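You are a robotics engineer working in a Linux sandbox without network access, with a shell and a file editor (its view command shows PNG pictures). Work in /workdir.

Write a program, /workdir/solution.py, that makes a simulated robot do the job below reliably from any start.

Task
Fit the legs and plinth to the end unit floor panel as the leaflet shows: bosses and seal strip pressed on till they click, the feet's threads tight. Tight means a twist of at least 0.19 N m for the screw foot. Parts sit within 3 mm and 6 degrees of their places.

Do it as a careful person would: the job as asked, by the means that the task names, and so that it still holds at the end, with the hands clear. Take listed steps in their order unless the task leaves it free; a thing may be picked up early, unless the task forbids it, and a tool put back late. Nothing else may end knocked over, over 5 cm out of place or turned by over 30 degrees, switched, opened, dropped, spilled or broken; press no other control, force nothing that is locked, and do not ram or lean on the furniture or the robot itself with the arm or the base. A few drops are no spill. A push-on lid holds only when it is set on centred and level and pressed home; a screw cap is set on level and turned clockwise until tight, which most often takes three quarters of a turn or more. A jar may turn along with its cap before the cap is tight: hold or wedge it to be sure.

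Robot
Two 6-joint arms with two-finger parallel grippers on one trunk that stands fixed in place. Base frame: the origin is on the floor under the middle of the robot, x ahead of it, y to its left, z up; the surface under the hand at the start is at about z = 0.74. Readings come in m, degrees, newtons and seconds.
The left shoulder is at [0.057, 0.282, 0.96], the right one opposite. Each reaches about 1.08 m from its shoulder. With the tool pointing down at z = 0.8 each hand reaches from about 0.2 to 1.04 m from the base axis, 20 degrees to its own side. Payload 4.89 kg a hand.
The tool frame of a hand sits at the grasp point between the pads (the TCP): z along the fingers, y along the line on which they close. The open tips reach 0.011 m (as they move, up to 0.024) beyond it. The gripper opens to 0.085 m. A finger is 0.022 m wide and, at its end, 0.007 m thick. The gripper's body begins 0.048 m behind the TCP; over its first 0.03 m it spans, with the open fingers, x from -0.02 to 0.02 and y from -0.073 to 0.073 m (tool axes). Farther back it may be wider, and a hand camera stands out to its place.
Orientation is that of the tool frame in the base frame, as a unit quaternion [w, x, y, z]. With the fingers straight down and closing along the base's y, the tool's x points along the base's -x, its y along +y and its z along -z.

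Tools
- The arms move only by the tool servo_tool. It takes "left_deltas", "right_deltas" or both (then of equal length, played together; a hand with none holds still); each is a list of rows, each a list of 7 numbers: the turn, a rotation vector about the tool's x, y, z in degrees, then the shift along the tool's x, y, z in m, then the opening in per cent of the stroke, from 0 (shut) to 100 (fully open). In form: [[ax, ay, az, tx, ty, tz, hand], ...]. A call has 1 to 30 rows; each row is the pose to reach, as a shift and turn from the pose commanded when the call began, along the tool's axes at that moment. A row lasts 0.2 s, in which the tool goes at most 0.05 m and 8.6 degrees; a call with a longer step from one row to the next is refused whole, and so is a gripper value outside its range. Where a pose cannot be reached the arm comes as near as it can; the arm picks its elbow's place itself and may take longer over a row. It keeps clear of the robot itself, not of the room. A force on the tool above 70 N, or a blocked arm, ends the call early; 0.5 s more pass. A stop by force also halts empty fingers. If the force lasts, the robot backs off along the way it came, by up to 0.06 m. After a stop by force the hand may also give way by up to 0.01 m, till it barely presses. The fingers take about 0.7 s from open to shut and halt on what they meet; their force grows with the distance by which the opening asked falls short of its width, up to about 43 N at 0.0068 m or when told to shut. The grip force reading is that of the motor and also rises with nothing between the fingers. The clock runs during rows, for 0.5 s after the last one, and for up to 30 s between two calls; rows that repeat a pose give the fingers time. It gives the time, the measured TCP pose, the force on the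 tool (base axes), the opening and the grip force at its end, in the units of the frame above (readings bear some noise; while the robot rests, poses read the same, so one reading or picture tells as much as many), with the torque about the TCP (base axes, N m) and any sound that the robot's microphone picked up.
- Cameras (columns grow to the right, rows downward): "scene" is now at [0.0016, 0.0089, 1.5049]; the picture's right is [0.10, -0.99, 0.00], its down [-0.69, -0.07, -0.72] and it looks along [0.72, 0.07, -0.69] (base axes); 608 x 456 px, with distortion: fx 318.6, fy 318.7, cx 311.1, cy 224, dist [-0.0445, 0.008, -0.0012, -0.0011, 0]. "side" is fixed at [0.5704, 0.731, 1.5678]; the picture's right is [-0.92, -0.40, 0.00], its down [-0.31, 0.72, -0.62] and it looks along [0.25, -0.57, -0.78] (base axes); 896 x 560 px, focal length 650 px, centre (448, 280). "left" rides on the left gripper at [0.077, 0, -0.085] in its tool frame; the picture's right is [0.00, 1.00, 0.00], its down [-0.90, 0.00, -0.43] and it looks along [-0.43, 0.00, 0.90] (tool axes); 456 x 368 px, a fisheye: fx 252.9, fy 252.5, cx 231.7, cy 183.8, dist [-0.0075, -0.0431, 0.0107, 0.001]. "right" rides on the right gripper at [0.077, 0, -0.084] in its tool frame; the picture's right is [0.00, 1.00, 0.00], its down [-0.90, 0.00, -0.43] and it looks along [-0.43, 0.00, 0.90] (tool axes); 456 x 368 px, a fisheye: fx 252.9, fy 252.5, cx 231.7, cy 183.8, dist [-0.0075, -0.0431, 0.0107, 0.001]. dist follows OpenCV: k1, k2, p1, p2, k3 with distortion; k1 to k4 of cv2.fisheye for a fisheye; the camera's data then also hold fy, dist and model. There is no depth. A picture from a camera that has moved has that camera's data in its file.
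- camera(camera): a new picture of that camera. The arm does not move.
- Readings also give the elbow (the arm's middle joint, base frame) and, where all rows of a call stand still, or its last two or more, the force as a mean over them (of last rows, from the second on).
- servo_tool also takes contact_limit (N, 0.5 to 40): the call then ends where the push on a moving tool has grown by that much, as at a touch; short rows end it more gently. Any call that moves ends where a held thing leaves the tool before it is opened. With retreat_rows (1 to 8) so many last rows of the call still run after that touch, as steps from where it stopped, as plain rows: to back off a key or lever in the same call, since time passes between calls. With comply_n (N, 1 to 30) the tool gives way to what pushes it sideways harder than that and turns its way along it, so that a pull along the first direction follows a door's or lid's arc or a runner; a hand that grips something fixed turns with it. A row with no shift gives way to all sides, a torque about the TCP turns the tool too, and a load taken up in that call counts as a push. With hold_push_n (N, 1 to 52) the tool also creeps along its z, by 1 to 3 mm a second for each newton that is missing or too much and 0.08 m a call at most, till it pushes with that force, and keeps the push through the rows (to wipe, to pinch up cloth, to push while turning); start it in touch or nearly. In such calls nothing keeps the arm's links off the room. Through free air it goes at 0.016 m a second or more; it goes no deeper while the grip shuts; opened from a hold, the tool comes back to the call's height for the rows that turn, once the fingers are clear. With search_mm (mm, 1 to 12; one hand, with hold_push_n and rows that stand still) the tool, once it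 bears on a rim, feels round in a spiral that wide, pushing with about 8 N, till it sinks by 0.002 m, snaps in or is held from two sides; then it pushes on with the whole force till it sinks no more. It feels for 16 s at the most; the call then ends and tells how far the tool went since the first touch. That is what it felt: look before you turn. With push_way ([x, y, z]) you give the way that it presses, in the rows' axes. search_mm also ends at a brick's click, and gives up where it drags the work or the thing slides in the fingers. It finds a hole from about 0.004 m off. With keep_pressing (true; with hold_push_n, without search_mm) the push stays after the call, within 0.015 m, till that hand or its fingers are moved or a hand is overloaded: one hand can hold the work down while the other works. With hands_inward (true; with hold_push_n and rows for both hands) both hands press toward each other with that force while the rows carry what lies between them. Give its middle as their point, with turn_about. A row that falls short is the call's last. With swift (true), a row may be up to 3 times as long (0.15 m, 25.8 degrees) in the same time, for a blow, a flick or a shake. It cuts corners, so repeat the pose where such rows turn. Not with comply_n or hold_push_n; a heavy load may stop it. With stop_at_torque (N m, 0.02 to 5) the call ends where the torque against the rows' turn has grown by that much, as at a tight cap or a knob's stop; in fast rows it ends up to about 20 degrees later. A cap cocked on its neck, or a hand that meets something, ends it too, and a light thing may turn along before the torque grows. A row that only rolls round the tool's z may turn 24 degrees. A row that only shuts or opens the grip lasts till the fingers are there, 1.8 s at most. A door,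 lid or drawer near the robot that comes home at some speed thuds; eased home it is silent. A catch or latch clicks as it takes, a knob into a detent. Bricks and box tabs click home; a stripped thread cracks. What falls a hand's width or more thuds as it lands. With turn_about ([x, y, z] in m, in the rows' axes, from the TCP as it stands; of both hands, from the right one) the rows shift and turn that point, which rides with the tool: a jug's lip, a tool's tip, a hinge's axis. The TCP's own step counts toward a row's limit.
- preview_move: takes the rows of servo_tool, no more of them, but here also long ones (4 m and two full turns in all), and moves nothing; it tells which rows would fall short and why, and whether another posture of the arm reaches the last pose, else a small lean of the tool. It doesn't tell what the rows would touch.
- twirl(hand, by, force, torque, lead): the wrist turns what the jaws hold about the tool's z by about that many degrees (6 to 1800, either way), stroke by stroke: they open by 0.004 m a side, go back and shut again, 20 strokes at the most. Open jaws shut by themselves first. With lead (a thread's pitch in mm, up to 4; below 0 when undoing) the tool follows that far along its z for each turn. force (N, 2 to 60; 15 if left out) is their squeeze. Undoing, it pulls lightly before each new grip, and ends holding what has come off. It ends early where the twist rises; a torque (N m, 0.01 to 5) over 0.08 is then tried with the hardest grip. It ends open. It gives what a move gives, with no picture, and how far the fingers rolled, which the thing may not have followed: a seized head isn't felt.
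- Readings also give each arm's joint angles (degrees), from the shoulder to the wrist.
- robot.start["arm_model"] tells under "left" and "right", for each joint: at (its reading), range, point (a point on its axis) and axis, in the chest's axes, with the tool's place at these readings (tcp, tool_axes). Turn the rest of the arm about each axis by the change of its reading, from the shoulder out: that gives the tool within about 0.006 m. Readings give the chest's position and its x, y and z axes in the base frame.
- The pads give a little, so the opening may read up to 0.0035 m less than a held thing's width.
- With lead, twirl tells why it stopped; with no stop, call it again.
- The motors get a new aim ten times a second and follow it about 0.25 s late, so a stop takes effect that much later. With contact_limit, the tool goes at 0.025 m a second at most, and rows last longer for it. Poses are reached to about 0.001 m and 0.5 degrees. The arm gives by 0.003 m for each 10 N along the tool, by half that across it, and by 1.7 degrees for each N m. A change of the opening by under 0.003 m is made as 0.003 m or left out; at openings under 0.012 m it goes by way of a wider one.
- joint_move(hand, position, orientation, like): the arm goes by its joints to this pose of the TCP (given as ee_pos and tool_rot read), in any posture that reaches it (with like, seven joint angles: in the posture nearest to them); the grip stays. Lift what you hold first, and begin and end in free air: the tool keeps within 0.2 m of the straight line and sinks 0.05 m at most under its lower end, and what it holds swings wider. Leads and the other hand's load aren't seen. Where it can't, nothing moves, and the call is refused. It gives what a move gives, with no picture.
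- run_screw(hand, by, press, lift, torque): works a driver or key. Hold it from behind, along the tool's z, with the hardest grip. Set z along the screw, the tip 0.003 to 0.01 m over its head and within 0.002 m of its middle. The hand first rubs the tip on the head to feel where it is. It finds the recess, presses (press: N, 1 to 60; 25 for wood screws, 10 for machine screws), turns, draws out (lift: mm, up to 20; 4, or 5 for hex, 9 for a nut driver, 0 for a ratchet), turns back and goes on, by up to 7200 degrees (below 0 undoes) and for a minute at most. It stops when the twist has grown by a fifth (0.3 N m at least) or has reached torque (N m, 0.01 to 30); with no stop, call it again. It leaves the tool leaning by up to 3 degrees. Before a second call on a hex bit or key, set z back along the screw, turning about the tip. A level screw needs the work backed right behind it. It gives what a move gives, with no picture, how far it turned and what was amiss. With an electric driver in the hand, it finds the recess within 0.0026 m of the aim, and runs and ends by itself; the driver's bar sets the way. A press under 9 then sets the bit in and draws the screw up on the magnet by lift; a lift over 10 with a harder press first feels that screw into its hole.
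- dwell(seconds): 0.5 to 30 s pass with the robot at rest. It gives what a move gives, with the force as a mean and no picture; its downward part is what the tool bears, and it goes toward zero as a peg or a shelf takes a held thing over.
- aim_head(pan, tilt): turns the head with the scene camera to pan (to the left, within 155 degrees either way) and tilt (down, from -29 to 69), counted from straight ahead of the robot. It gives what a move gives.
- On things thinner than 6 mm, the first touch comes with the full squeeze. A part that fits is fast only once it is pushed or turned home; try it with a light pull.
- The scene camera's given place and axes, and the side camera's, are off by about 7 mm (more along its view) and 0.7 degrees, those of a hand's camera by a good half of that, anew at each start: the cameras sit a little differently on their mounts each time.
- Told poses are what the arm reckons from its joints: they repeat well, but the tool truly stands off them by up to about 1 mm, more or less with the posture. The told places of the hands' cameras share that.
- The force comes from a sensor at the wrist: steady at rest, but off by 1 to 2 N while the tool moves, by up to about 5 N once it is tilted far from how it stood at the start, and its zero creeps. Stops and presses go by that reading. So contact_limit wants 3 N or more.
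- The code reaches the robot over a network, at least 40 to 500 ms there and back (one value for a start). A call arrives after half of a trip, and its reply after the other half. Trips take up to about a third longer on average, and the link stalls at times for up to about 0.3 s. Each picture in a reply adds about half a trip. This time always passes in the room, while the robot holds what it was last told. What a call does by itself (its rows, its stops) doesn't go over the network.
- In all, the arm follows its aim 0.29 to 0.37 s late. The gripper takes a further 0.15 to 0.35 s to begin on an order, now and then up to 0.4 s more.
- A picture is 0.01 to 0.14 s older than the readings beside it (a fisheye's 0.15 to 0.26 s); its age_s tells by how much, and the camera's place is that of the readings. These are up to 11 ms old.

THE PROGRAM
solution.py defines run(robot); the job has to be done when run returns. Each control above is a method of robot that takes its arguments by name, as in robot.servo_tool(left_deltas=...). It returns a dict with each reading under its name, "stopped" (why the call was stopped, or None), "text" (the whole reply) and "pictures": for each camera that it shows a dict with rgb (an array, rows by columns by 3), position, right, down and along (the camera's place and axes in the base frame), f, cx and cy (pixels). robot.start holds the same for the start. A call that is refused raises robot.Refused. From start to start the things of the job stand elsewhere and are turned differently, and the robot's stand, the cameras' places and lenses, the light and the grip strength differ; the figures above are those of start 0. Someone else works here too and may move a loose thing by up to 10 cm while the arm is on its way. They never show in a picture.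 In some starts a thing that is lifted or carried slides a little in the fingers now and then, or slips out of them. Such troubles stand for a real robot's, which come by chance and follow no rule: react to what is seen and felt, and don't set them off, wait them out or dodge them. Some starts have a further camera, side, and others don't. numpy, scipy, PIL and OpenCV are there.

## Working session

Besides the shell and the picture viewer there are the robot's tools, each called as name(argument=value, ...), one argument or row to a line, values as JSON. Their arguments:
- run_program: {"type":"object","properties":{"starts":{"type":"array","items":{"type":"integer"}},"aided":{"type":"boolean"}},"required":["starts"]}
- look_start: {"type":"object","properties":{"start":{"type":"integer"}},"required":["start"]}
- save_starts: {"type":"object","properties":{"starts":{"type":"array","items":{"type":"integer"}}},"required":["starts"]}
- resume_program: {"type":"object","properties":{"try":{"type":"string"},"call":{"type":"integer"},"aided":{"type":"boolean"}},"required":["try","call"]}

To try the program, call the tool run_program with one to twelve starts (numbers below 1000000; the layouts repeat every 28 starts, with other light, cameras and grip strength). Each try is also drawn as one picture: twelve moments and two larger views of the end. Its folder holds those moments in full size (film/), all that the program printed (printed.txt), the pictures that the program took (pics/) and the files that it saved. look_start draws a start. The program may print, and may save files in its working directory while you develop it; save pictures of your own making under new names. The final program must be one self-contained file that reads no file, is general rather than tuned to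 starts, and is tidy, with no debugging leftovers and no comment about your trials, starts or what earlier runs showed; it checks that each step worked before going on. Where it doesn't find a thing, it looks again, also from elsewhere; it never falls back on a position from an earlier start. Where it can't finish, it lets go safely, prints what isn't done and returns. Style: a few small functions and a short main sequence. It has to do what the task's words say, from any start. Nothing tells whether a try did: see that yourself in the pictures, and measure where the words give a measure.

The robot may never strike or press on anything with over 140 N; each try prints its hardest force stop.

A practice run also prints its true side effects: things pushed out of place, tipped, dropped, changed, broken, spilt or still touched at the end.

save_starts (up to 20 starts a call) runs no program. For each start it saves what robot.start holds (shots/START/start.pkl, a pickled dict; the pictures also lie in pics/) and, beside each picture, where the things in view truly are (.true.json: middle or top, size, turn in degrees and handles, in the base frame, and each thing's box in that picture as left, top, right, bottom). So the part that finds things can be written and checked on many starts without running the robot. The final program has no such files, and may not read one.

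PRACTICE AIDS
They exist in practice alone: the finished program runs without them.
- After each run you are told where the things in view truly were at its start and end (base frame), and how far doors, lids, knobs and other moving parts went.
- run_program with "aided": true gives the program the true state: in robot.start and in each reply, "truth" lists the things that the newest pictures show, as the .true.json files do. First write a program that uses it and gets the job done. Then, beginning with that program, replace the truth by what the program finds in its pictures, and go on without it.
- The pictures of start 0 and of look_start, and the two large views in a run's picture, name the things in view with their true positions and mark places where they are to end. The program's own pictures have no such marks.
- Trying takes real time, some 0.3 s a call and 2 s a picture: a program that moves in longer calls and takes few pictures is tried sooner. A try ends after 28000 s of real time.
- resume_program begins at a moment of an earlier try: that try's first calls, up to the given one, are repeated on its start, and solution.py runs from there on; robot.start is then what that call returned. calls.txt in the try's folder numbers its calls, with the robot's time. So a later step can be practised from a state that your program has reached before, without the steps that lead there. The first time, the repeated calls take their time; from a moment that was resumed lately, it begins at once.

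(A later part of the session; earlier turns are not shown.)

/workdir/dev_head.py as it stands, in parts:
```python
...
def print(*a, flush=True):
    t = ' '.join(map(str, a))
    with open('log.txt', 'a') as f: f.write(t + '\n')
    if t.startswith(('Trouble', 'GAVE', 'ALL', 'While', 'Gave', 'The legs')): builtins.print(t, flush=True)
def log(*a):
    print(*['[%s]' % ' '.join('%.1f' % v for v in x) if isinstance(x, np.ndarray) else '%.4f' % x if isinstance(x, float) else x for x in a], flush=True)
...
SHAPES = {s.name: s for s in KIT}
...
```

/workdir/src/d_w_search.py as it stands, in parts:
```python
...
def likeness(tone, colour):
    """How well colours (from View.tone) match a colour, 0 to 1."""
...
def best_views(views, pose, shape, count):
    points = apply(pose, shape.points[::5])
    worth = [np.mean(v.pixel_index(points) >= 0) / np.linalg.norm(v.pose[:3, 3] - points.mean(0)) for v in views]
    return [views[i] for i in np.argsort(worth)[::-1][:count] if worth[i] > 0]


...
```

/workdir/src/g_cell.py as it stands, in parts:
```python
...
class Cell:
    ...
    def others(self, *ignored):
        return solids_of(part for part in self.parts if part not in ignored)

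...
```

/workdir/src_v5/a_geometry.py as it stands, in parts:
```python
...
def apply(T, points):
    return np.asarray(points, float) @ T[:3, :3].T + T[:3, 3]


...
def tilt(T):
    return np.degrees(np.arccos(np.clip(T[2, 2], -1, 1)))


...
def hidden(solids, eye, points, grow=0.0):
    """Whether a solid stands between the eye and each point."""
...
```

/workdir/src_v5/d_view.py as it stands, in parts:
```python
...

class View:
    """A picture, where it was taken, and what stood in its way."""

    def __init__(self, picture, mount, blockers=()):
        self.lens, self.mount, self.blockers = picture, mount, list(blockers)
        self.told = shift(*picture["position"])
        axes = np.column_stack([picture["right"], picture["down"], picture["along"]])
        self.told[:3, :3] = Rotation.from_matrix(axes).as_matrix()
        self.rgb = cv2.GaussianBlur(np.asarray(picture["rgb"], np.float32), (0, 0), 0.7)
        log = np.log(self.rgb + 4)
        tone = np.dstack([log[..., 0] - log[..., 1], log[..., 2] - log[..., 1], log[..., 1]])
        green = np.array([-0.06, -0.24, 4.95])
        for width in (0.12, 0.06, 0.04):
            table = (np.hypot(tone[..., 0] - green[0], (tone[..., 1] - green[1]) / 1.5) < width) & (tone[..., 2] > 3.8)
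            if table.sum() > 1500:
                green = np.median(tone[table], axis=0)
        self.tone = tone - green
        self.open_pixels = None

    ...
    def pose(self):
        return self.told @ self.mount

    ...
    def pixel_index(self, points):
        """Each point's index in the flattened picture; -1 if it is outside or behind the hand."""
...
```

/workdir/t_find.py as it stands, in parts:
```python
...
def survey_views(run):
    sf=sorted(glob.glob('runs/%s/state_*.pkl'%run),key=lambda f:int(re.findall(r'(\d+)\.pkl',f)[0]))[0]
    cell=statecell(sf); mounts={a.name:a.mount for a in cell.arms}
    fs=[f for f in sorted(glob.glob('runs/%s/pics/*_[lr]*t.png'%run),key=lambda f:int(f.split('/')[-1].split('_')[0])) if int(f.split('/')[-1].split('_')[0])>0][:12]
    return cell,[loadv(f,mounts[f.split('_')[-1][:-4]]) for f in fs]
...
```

View /workdir/v/a.png

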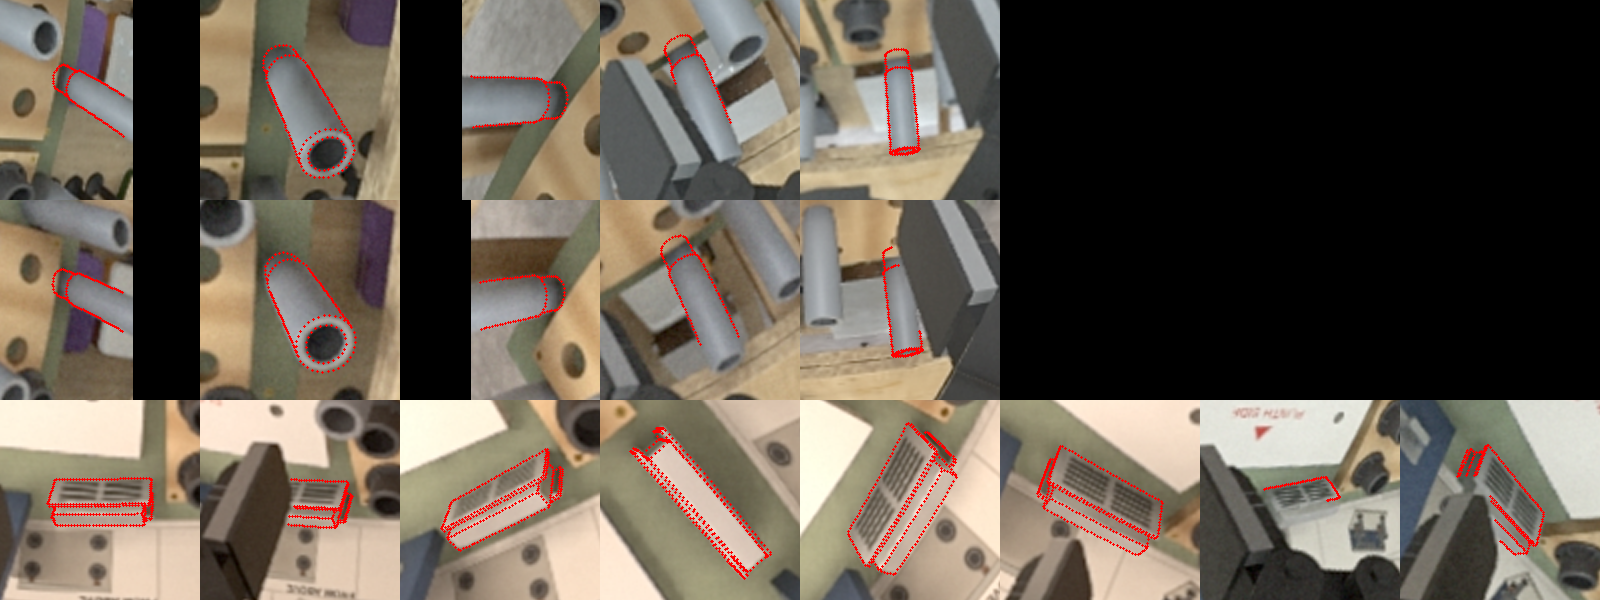

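```bash
cd /workdir; export OMP_NUM_THREADS=1; python3 - <<'EOF'
p='src/d_view.py'; s=open(p).read()
old=s[s.index("        green = np.array([-0.06"):s.index("        self.open_pixels = None")]
s=s.replace(old,"        self.tone = tone - table_tone(tone)\n")
s=s.replace('''class View:''','''def table_tone(tone):
    """The table's colour in a picture: that of the greenest large surface."""
    lit = tone[tone[..., 2] > 3.8]
    greenness = 1.5 * lit[:, 0] + lit[:, 1]
    green = np.median(lit[greenness <= np.percentile(greenness, 6)], axis=0)
    for width in (0.09, 0.06, 0.04):
        off = np.hypot(lit[:, 0] - green[0], (lit[:, 1] - green[1]) / 1.5)
        green = np.median(lit[off <= max(width, off.min())], axis=0)
    return green


class View:''')
open(p,'w').write(s)
EOF
cat > t_col.py <<'EOF'
from t_find import *
import collections
RUNS=['026_start0','026_start8','028_start44','028_start50']+['029_start%d'%s for s in (57,59,60,61,62,65,66,67,68,69,70,71)]
if __name__=='__main__':
  C=collections.defaultdict(list)
  for run in RUNS:
    cell,views=survey_views(run); G={'left':[],'right':[]}
    for v in views:
        l=np.log(v.rgb+4); G[v.name.split('_')[-1][:-4]].append((np.dstack([l[...,0]-l[...,1],l[...,2]-l[...,1],l[...,1]])-v.tone)[0,0])
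    print(run,*['%s %s ±%s'%(h[0],np.median(g,0).round(2),np.abs(g-np.median(g,0)).max(0).round(2)) for h,g in G.items()])
    for p in cell.parts:
        if tilt(p.pose)>40 or p.pose[0,3]>1.01: continue
        o=cell.others(p)
        for v in best_views(views,p.pose,p.shape,4):
            P=apply(p.pose,p.shape.inside); i=v.pixel_index(P[~hidden(o,v.pose[:3,3],P)]); C[p.shape.name].append(v.tone.reshape(-1,3)[i[i>=0]])
  for k,c in C.items():
    a=np.vstack(c); m=np.array([np.median(x,0) for x in c if len(x)>9]); print(k,'px',np.percentile(a,(2,10,50,90,98),axis=0).T.round(2).tolist(),'views',np.percentile(m,(2,98),axis=0).T.round(2).tolist(),'like %.2f'%likeness(a,SHAPES[k].colour).mean())
EOF
python3 t_col.py
```

```text
026_start0 l [-0.01 -0.33  4.95] ±[0.01 0.01 0.14] r [-0.04 -0.3   5.07] ±[0.   0.01 0.1 ]
026_start8 l [-0.04 -0.27  4.87] ±[0.01 0.01 0.27] r [-0.06 -0.26  5.  ] ±[0.   0.   0.18]
028_start44 l [-0.03 -0.26  4.83] ±[0.   0.   0.19] r [-0.02 -0.25  5.02] ±[0.   0.01 0.1 ]
028_start50 l [-0.01 -0.32  4.84] ±[0.01 0.01 0.29] r [-0.01 -0.36  4.81] ±[0.   0.01 0.08]
029_start57 l [-0.06 -0.25  4.85] ±[0.01 0.01 0.18] r [-0.08 -0.27  4.94] ±[0.  0.  0.1]
029_start59 l [-0.09 -0.28  4.97] ±[0.   0.   0.17] r [-0.1  -0.27  4.98] ±[0.   0.   0.16]
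029_start60 l [-0.1  -0.27  4.7 ] ±[0.01 0.01 0.15] r [-0.1  -0.26  4.85] ±[0.   0.01 0.16]
029_start61 l [-0.07 -0.19  4.81] ±[0.   0.01 0.12] r [-0.08 -0.2   4.95] ±[0.   0.   0.09]
029_start62 l [-0.1  -0.23  4.97] ±[0.   0.01 0.08] r [-0.09 -0.22  4.98] ±[0.   0.   0.19]
029_start65 l [-0.04 -0.27  4.99] ±[0.01 0.01 0.17] r [-0.08 -0.25  5.08] ±[0.   0.01 0.17]
029_start66 l [-0.07 -0.21  5.  ] ±[0.01 0.01 0.26] r [-0.09 -0.21  5.  ] ±[0.   0.01 0.13]
029_start67 l [-0.1  -0.19  4.94] ±[0.01 0.01 0.13] r [-0.15 -0.17  5.11] ±[0.   0.01 0.12]
029_start68 l [-0.05 -0.28  4.78] ±[0.01 0.02 0.13] r [-0.05 -0.29  4.78] ±[0.   0.01 0.07]
029_start69 l [-0.06 -0.23  4.78] ±[0.01 0.01 0.18] r [-0.04 -0.25  4.79] ±[0.   0.01 0.11]
029_start70 l [-0.07 -0.23  4.88] ±[0.01 0.01 0.11] r [-0.06 -0.23  5.05] ±[0.   0.01 0.11]
029_start71 l [ 0.05 -0.32  4.94] ±[0.01 0.01 0.3 ] r [-0.09 -0.24  5.02] ±[0.   0.01 0.09]
floor panel px [[0.0, 0.04, 0.09, 0.1, 0.15], [0.16, 0.17, 0.19, 0.25, 0.28], [0.23, 0.43, 0.56, 0.64, 0.69]] views [[0.01, 0.12], [0.17, 0.27], [0.42, 0.67]] like 0.96
plinth board px [[-0.2, -0.18, -0.12, 0.04, 0.26], [0.02, 0.24, 0.46, 0.52, 0.55], [-1.3, -1.1, -0.85, -0.53, -0.32]] views [[-0.17, -0.02], [0.31, 0.5], [-0.98, -0.65]] like 0.79
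screw foot px [[0.05, 0.06, 0.08, 0.11, 0.24], [-0.03, 0.14, 0.22, 0.24, 0.25], [-1.47, -1.02, -0.59, -0.28, -0.08]] views [[0.06, 0.1], [0.18, 0.24], [-0.98, -0.08]] like 0.96
leg tube px [[0.02, 0.04, 0.08, 0.12, 0.2], [0.04, 0.17, 0.23, 0.27, 0.32], [-2.02, -1.03, -0.32, -0.0, 0.16]] views [[0.02, 0.11], [0.2, 0.31], [-0.73, 0.08]] like 0.95
leg boss px [[0.03, 0.07, 0.1, 0.2, 0.26], [0.0, 0.1, 0.2, 0.25, 0.3], [-2.65, -2.1, -1.2, -0.57, -0.36]] views [[0.07, 0.18], [0.14, 0.25], [-1.67, -0.81]] like 0.94
peg ring px [[0.38, 0.47, 0.61, 0.75, 0.85], [-1.09, -0.78, -0.43, -0.22, -0.14], [-1.14, -0.78, -0.27, -0.01, 0.1]] views [[0.48, 0.69], [-0.64, -0.24], [-0.61, -0.03]] like 0.84
seal strip px [[0.04, 0.05, 0.06, 0.07, 0.07], [0.16, 0.18, 0.2, 0.21, 0.22], [0.09, 0.34, 0.46, 0.55, 0.62]] views [[0.05, 0.07], [0.18, 0.22], [0.35, 0.6]] like 1.00
vent grille px [[0.02, 0.04, 0.07, 0.09, 0.1], [0.08, 0.13, 0.19, 0.23, 0.25], [-1.01, -0.76, 0.02, 0.54, 0.62]] views [[0.04, 0.09], [0.14, 0.24], [-0.41, 0.59]] like 0.98
```

```bash
cd /workdir && ls && wc -l src/* && cat build.sh && cat dev_head.py main2.py
```

```text
build.sh
dev.py
dev_head.py
e27.py
ex1.py
ex10.py
ex11.py
ex12.py
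ex2.py
ex3.py
ex4.py
ex5.py
ex6.py
ex7.py
ex8.py
ex9.py
f1.txt
f2.txt
kv.py
m1.py
m2.py
m3.py
m4.py
m5.pkl
m5.py
main1.py
main2.py
mock.py
mont.py
off.py
pics
plotall.py
runs
shots
show.sh
solution.py
src
src_v1
src_v2
src_v3
src_v4
src_v5
start0
t_a1.py
t_a2.py
t_a3.py
t_b.py
t_board.py
t_c.py
t_col.py
t_d.py
t_f.py
t_feet.py
t_find.py
t_foot.py
t_g.py
t_g2.py
t_g3.py
t_g4.py
t_hover.py
t_m.py
t_m2.py
t_m3.py
t_miss.py
t_plan.py
t_r2.py
t_ring.py
t_route.py
t_slide.py
t_strip.py
t_strip2.py
t_survey.py
t_tri.py
t_turn.py
t_v.py
t_x.py
t_y.py
t_z.py
truths.py
undef.py
v
  146 src/a_geometry.py
   30 src/b_hand.py
   74 src/c_parts.py
  150 src/d_view.py
  203 src/d_w_search.py
   22 src/e_room.py
  217 src/f_arm.py
  136 src/g_cell.py
  146 src/h_plan.py
  108 src/i_skills.py
  166 src/j_steps.py
  139 src/k_feet.py
   71 src/l_main.py
 1608 total
#!/bin/bash
# build.sh [extra.py [state.pkl]] : development build
cd /workdir; cat src/[a-z]_*.py dev_head.py $1 > solution.py
if [ -n "$2" ]; then echo "STATE = '$(base64 -w0 $2)'" >> solution.py; fi
python3 -c "import ast;ast.parse(open('solution.py').read())"
import pickle, os, time, base64
np.set_printoptions(suppress=True, precision=4, linewidth=200)
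import builtins
def print(*a, flush=True):
    t = ' '.join(map(str, a))
    with open('log.txt', 'a') as f: f.write(t + '\n')
    if t.startswith(('Trouble', 'GAVE', 'ALL', 'While', 'Gave', 'The legs')): builtins.print(t, flush=True)
def log(*a):
    print(*['[%s]' % ' '.join('%.1f' % v for v in x) if isinstance(x, np.ndarray) else '%.4f' % x if isinstance(x, float) else x for x in a], flush=True)
class Dev:
    def __init__(s, robot, n=0): s.robot, s.n, s.start, s.Refused, s.last = robot, n, robot.start, robot.Refused, robot.start; s.truth = robot.start.get('truth') or []
    def __getattr__(s, k):
        def f(**a):
            r = getattr(s.robot, k)(**a); s.n += 1; s.last = r
            extra = [l for l in r['text'].split('\n') if not l.startswith(('time_s', 'left_', 'right_', 'chest', 'head pan', 'stopped')) and 'joints allow' not in l and l.strip()]
            if k != 'camera' and (extra and (k != 'dwell' or 'heard' in str(extra)) or r['stopped'] and 'changed by as much' not in r['stopped'] or set(a) - {'left_deltas', 'right_deltas', 'seconds', 'contact_limit', 'hold_push_n', 'push_way'}):
                print('    #%d %.0fs %s' % (s.n, r['time_s'], k), {x: (np.round(y, 2).tolist()) for x, y in a.items() if not x.endswith('deltas') and x != 'hand'}, (r['stopped'] or '').replace('the force on the tool changed by as much as was asked; the commanded pose now lies on the row'+chr(39)+'s line, as far along as the tool got', 'TOUCH'), ' / '.join(extra)[:400], flush=True)
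            if k == 'camera': s.pic = r['pictures'][a['camera']]; s.truth = r.get('truth') or []
            return r
        return f
SHAPES = {s.name: s for s in KIT}
def save(cell, label, step=0):
    dev = cell.arms[0].robot
    st = dict(n=dev.n, step=step, parts=[{**vars(p), 'shape': p.shape.name} for p in cell.parts], furniture=[tuple(s) for s in cell.furniture], clutter=cell.clutter,
              arms=[(a.mount, a.asked) for a in cell.arms], model=dev.start['arm_model'], readings={k: v for k, v in cell.readings.items() if k not in ('pictures', 'truth')})
    pickle.dump(st, open('state_%d.pkl' % dev.n, 'wb')); print('== saved', label, 'step', step, 'call', dev.n, 't', cell.readings['time_s'], flush=True)
def restore(robot):
    if 'STATE' not in globals(): return Cell(Dev(robot)), 0
    st = pickle.loads(base64.b64decode(STATE)); dev = Dev(robot, st['n'])
    dev.start = {**st['readings'], **robot.start, 'arm_model': st['model']}
    cell = Cell(dev); cell.furniture = [Solid(*s) for s in st['furniture']]; cell.clutter = st['clutter'] or cell.clutter
    for d in st['parts']:
        p = Part(SHAPES[d['shape']], d['pose']); vars(p).update({k: v for k, v in d.items() if k != 'shape'}); cell.parts.append(p)
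    for a, (m, asked) in zip(cell.arms, st['arms']): a.mount, a.asked = m, asked
    return cell, st.get('step', 0)
def mm(T): return as_vector(T)*[1e3,1e3,1e3,1,1,1]
def truth(cell, *names):
    for t in cell.arms[0].robot.last.get('truth') or []:
        if any(n in t['name'] for n in names) and np.linalg.norm(np.array(t['centre'])[:2]-cell.panel.pose[:2,3])<0.17: print('      true', t['name'], t['centre'], 'yaw', t['yaw'], 'tilt', t['tilt'])

def keep(kind, view, **data):
    """dev: store a picture with what was believed about it"""
    global KEPT
    KEPT = globals().get('KEPT', 0) + 1
    lens = {k: v for k, v in view.lens.items() if k != 'rgb'}
    png = cv2.imencode('.png', np.asarray(view.lens['rgb'])[:, :, ::-1])[1].tobytes()
    pickle.dump(dict(kind=kind, lens=lens, png=png, mount=view.mount, blockers=[tuple(b) for b in view.blockers], **data), open('k%03d_%s.pkl' % (KEPT, kind), 'wb'))
    return KEPT
def dump(cell): return [(p.shape.name, p.pose.copy(), p.fitted) for p in cell.parts]
TRUE_NAMES = {PANEL: 'floor panel', BOSS: 'boss', TUBE: 'tube', FOOT: 'foot', RING: 'ring', BOARD: 'board', GRILLE: 'grille', STRIP: 'strip'}
def true_of(cell, shape, pose):
    """dev: true centre minus believed centre (mm), yaw error, true tilt"""
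    c = apply(pose, (shape.points.min(0) + shape.points.max(0)) / 2)
    ts = [t for t in cell.arms[0].robot.truth if TRUE_NAMES[shape] in t['name']]
    if not ts: return ''
    t = min(ts, key=lambda t: np.linalg.norm(t['centre'] - c)); d = 1000 * (t['centre'] - c)
    if np.linalg.norm(d) > 40: return '| true none'
    return '| true %s %s tilt %d/%d' % (d.round(1), 'yaw %.0f' % ((t['yaw'] + 90 - heading(pose[:3, 0]) + 90) % 180 - 90) if shape.period else '', t['tilt'], tilt(pose))
def true_leg(cell, arm, foot):
    arm.robot.camera(camera=arm.name)
    return [(t['name'][-4:], (1000 * (t['centre'] - foot.pose[:3, 3])).round(1).tolist(), t['yaw'], t['tilt']) for t in arm.robot.truth if np.linalg.norm(np.array(t['centre'])[:2] - foot.pose[:2, 3]) < 0.02]
def after(cell, part, arm):
    v = arm.look(); p, s = fit(part.shape, part.pose, [v], [.002, .002, .002, 1, 1, 4], others=cell.others(part))
    return 'k%d %.2f %s %s t=%.0f' % (keep('after', v, parts=dump(cell), index=cell.parts.index(part), pose=p), s, mm(inv(part.pose) @ p).round(1), true_of(cell, part.shape, part.pose), cell.readings['time_s'])
def run(robot):
    cell, first = restore(robot); todo = list(steps())
    try:
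        for i in range(globals().get('FIRST', first), globals().get('LAST', len(todo))):
            attempt(cell, *todo[i][1:]); save(cell, todo[i][0], i + 1)
        print("ALL DONE")
    except Trouble as trouble:
        print("GAVE UP", trouble)
    clear_hands(cell)
    for arm in cell.arms: cell.rest(arm)
```

```bash
cd /workdir && cat src/a_geometry.py src/b_hand.py src/c_parts.py
```

```text
import itertools
from collections import namedtuple

import cv2
import numpy as np
from scipy import ndimage
from scipy.spatial import cKDTree
from scipy.spatial.transform import Rotation

# ---------------------------------------------------------------- poses (4 x 4 matrices, m and degrees)

X, Y, Z = np.eye(3)
inv = np.linalg.inv


def unit(v):
    return v / (np.linalg.norm(v, axis=-1, keepdims=True) + 1e-12)


def shift(x=0.0, y=0.0, z=0.0):
    T = np.eye(4)
    T[:3, 3] = x, y, z
    return T


def turn(axis, degrees):
    T = np.eye(4)
    T[:3, :3] = Rotation.from_rotvec(unit(np.asarray(axis, float)) * np.radians(degrees)).as_matrix()
    return T


def nudge(v):
    """The pose of a shift v[:3] and a rotation vector v[3:] in degrees."""
    T = shift(*v[:3])
    T[:3, :3] = Rotation.from_rotvec(np.radians(v[3:6])).as_matrix()
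    return T


def as_vector(T):
    return np.r_[T[:3, 3], np.degrees(Rotation.from_matrix(T[:3, :3]).as_rotvec())]


def apply(T, points):
    return np.asarray(points, float) @ T[:3, :3].T + T[:3, 3]


def heading(v):
    return np.degrees(np.arctan2(v[1], v[0]))


def tilt(T):
    return np.degrees(np.arccos(np.clip(T[2, 2], -1, 1)))


def wrap(degrees):
    return (degrees + 180) % 360 - 180


# ---------------------------------------------------------------- solids: boxes and upright cylinders

Solid = namedtuple("Solid", "pose half round")


def box(x0, x1, y0, y1, z0, z1):
    lo, hi = np.array([x0, y0, z0]), np.array([x1, y1, z1])
    return Solid(shift(*(lo + hi) / 2), np.abs(hi - lo) / 2, False)


def rod(radius, z0, z1, x=0.0, y=0.0):
    return Solid(shift(x, y, (z0 + z1) / 2), np.array([radius, radius, abs(z1 - z0) / 2]), True)


def placed(T, solids):
    return [s._replace(pose=T @ s.pose) for s in solids]


def distance(solids, points):
    """Signed distance from each point to the nearest solid."""
    best = np.full(len(points), 1.0)
    for s in solids:
        p = (points - s.pose[:3, 3]) @ s.pose[:3, :3]
        if s.round:
            d = np.c_[np.hypot(p[:, 0], p[:, 1]) - s.half[0], np.abs(p[:, 2]) - s.half[2]]
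        else:
            d = np.abs(p) - s.half
        best = np.minimum(best, np.linalg.norm(np.maximum(d, 0), axis=1) + np.minimum(d.max(1), 0))
    return best


def hidden(solids, eye, points, grow=0.0):
    """Whether a solid stands between the eye and each point."""
    out = np.zeros(len(points), bool)
    for s in solids:
        o = (eye - s.pose[:3, 3]) @ s.pose[:3, :3]
        d = (points - eye) @ s.pose[:3, :3] + 1e-12
        half = s.half + grow
        a, b = (-half - o) / d, (half - o) / d
        near, far = np.minimum(a, b).max(1), np.maximum(a, b).min(1)
        if s.round:
            dd, od = (d[:, :2] ** 2).sum(1), d[:, :2] @ o[:2]
            root = np.sqrt(np.maximum(od ** 2 - dd * (o[:2] @ o[:2] - half[0] ** 2), 0))
            near, far = np.maximum(near, (-od - root) / dd), np.minimum(far, (-od + root) / dd)
        out |= np.maximum(near, 0) < np.minimum(far, 1)
    return out


def lattice(solids, step):
    """Points that fill the solids, their surfaces included."""
    points = []
    for s in solids:
        axes = [np.linspace(-h, h, int(2 * h / step) + 2) for h in s.half]
        p = np.stack(np.meshgrid(*axes), -1).reshape(-1, 3)
        if s.round:
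            p[:, :2] *= (np.abs(p[:, :2]).max(1) / (np.hypot(p[:, 0], p[:, 1]) + 1e-12))[:, None]
        points.append(apply(s.pose, p))
    return np.vstack(points)


def outline(solids, eye, step):
    """Points on the edges, rims and silhouettes of the solids, and the direction of the edge at each."""
    points, along = [], []

    def line(s, a, b):
        n = max(2, int(np.linalg.norm(b - a) / step))
        points.append(apply(s.pose, a + np.outer((np.arange(n) + 0.5) / n, b - a)))
        along.append(np.tile(s.pose[:3, :3] @ unit(b - a), (n, 1)))

    for s in solids:
        if s.round:
            a = np.linspace(0, 2 * np.pi, max(12, int(2 * np.pi * s.half[0] / step)), endpoint=False)
            for z in {-s.half[2], s.half[2]}:
                points.append(apply(s.pose, np.c_[s.half[0] * np.cos(a), s.half[0] * np.sin(a), z + 0 * a]))
                along.append(np.c_[-np.sin(a), np.cos(a), 0 * a] @ s.pose[:3, :3].T)
            o = (eye - s.pose[:3, 3]) @ s.pose[:3, :3]
            if s.half[2] > 0.002 and np.hypot(o[0], o[1]) > 1.05 * s.half[0]:
                for sign in (-1, 1):
                    a = np.arctan2(o[1], o[0]) + sign * np.arccos(s.half[0] / np.hypot(o[0], o[1]))
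                    p = s.half[0] * np.array([np.cos(a), np.sin(a), 0])
                    line(s, p - s.half[2] * Z, p + s.half[2] * Z)
        else:
            for i, u, v in itertools.product(range(3), (-1, 1), (-1, 1)):
                if s.half[i] > 0.002:
                    line(s, np.roll([-1, u, v], i) * s.half, np.roll([1, u, v], i) * s.half)
    return np.vstack(points), np.vstack(along)


# ---------------------------------------------------------------- the hand's shape

STROKE = 0.085
DOWN = turn(Y, 180)
CAMERA = shift(0.077, 0, -0.085) @ turn(Y, -25.5) @ turn(Z, 90)


def tip_reach(opening):
    """How far the fingertips reach beyond the TCP."""
    return np.sqrt(0.0575 ** 2 - (opening / 2 - 0.0057) ** 2) - 0.033


def hand_solids(opening):
    w, tip = opening / 2, tip_reach(opening)
    spread = np.degrees(np.arcsin((w - 0.0057) / 0.0575))
    solids = [box(-0.031, 0.031, -0.04, 0.04, -0.09, -0.065), rod(0.039, -0.2, -0.09),
              box(-0.06, -0.03, -0.02, 0.02, -0.12, -0.08)]
    for s in (-1, 1):
        solids += [box(-0.011, 0.011, s * w, s * (w + 0.0075), tip - 0.038, tip),
                   box(-0.008, 0.008, s * w, s * (w + 0.014), tip - 0.038, tip - 0.012),
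                   box(-0.0175, 0.0175, s * (w + 0.002), s * (w + 0.032), -0.06, tip - 0.037),
                   box(-0.0175, 0.0175, s * 0.02, s * (0.06 + w / 3), -0.09, -0.055)]
        solids += placed(shift(0, s * 0.013, -0.083) @ turn(X, -s * spread), [box(-0.0195, 0.0195, -0.006, 0.006, 0, 0.062)])
    return solids


CAMERA_SOLIDS = placed(CAMERA, [box(-0.014, 0.014, -0.014, 0.014, -0.028, 0.001)]) + [
    box(0.035, 0.075, -0.005, 0.005, -0.125, -0.1)]


# ---------------------------------------------------------------- the parts

TABLE = 0.74
THICKNESS = 0.018
LEGS = [(x, y) for x in (0.0335, -0.0615) for y in (0.105, -0.105)]

# Colours as (log red/green, log blue/green, darkest, brightest), relative to the table's green.
GREEN, WOOD = (0, 0, -1.6, 0.8), (0.27, -0.12, -1.6, 0.8)
ORANGE, BLUE = (0.62, -0.55, -1.6, 0.8), (-0.3, 0.7, -2.6, 0.3)


def grey(darkest, brightest):
    return 0.085, 0.2, darkest, brightest


class Shape:
    """A kind of part. marks are further edges on it; rests are the tilts (axis, degrees) at which it can lie,
    the usual ones first; period is the turn about its z after which it looks the same (0: any turn);
    bore is the radius of a hole right through it."""

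    def __init__(self, name, solids, colour, marks=(), rests=((Y, 0),), usual=1, period=360, step=0.003, bore=-1):
        self.name, self.solids, self.colour, self.marks = name, solids, colour, list(marks)
        self.drawn = solids + self.marks
        self.rests, self.usual, self.period, self.step = rests, usual, period, step
        self.points = lattice(solids, 0.008)
        self.middle = self.points.mean(0)
        cloud = np.random.default_rng(0).uniform(self.points.min(0) - 0.016, self.points.max(0) + 0.016, (20000, 3))
        depth = np.maximum(distance(solids, cloud), bore - np.hypot(cloud[:, 0], cloud[:, 1]))
        self.inside, self.around = cloud[depth < -0.001][:90], cloud[(depth > 0.007) & (depth < 0.016)][:110]


def both(make):
    return [solid for s in (1, -1) for solid in make(s)]


PANEL = Shape("floor panel", [box(-0.0995, 0.0995, -0.15, 0.15, -THICKNESS, 0)], grey(0.1, 1.2),
              [rod(0.007, 0, 0, x, y) for x, y in LEGS], step=0.004)
BOSS = Shape("leg boss", [rod(0.029, 0, 0.003), rod(0.0207, 0.003, 0.0315), rod(0.0065, -0.011, 0)], grey(-3.5, -0.4),
             [rod(0.0147, 0.0315, 0.0315)], [(Y, 0), (Y, 26), (Y, 106), (Y, 180)], usual=2, period=0)
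TUBE = Shape("leg tube", [rod(0.0163, 0.026, 0.13), rod(0.0142, 0, 0.026)], grey(-3.5, 0.35),
             [rod(0.011, 0.13, 0.13)], [(Y, 0), (Y, 90)], period=0)
FOOT = Shape("screw foot", [rod(0.0277, 0.0322, 0.0402), rod(0.0263, 0.0402, 0.042), rod(0.0102, 0, 0.0322)],
             grey(-3.5, 0.1), rests=[(Y, 0), (Y, 61.5), (Y, 180)], period=0)
RING = Shape("peg ring", [rod(0.0207, 0, 0.0125), box(0.02, 0.0448, -0.006, 0.006, 0, 0.011),
                          rod(0.0032, 0.011, 0.028, 0.0401)], ORANGE,
             [rod(0.017, 0.0125, 0.0125)], [(Y, 0), (Y, 164), (X, 90), (X, -90)], step=0.002, bore=0.017)
BOARD = Shape("plinth board", [box(-0.008, 0.008, -0.15, 0.15, 0, 0.09)] + both(lambda s: [
    box(-0.008, 0.008, s * 0.0452, s * 0.15, 0.09, 0.14), box(-0.0237, -0.008, s * 0.094, s * 0.116, 0.046, 0.054)]), BLUE,
    both(lambda s: [box(-0.009, -0.008, s * 0.085, s * 0.125, 0.0375, 0.0625)]), step=0.004)
GRILLE = Shape("vent grille", [box(-0.0076, 0.0076, -0.0442, 0.0442, 0, 0.05)] + both(lambda s: [
    box(s * 0.0085, s * 0.0111, -0.0507, 0.0507, 0, 0.039)]), grey(-1.6, 1.2), rests=[(Y, 0), (Y, 90)], period=180)
STRIP = Shape("seal strip", [box(-0.0106, 0.0106, -0.15, 0.15, 0, 0.0135)], grey(-0.7, 1.2), period=180, step=0.005)
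KIT = {PANEL: 1, BOARD: 1, STRIP: 1, GRILLE: 1, RING: 2, TUBE: 4, BOSS: 4, FOOT: 4}


class Part:
    """One of the kit's parts and where it is; misses are the tool poses at which taking it has failed."""

    def __init__(self, shape, pose):
        self.shape, self.pose, self.fitted, self.misses = shape, pose, False, []

    @property
    def solids(self):
        return placed(self.pose, self.shape.solids)

    @property
    def middle(self):
        return apply(self.pose, self.shape.middle)


def solids_of(parts):
    return [solid for part in parts for solid in part.solids]
```

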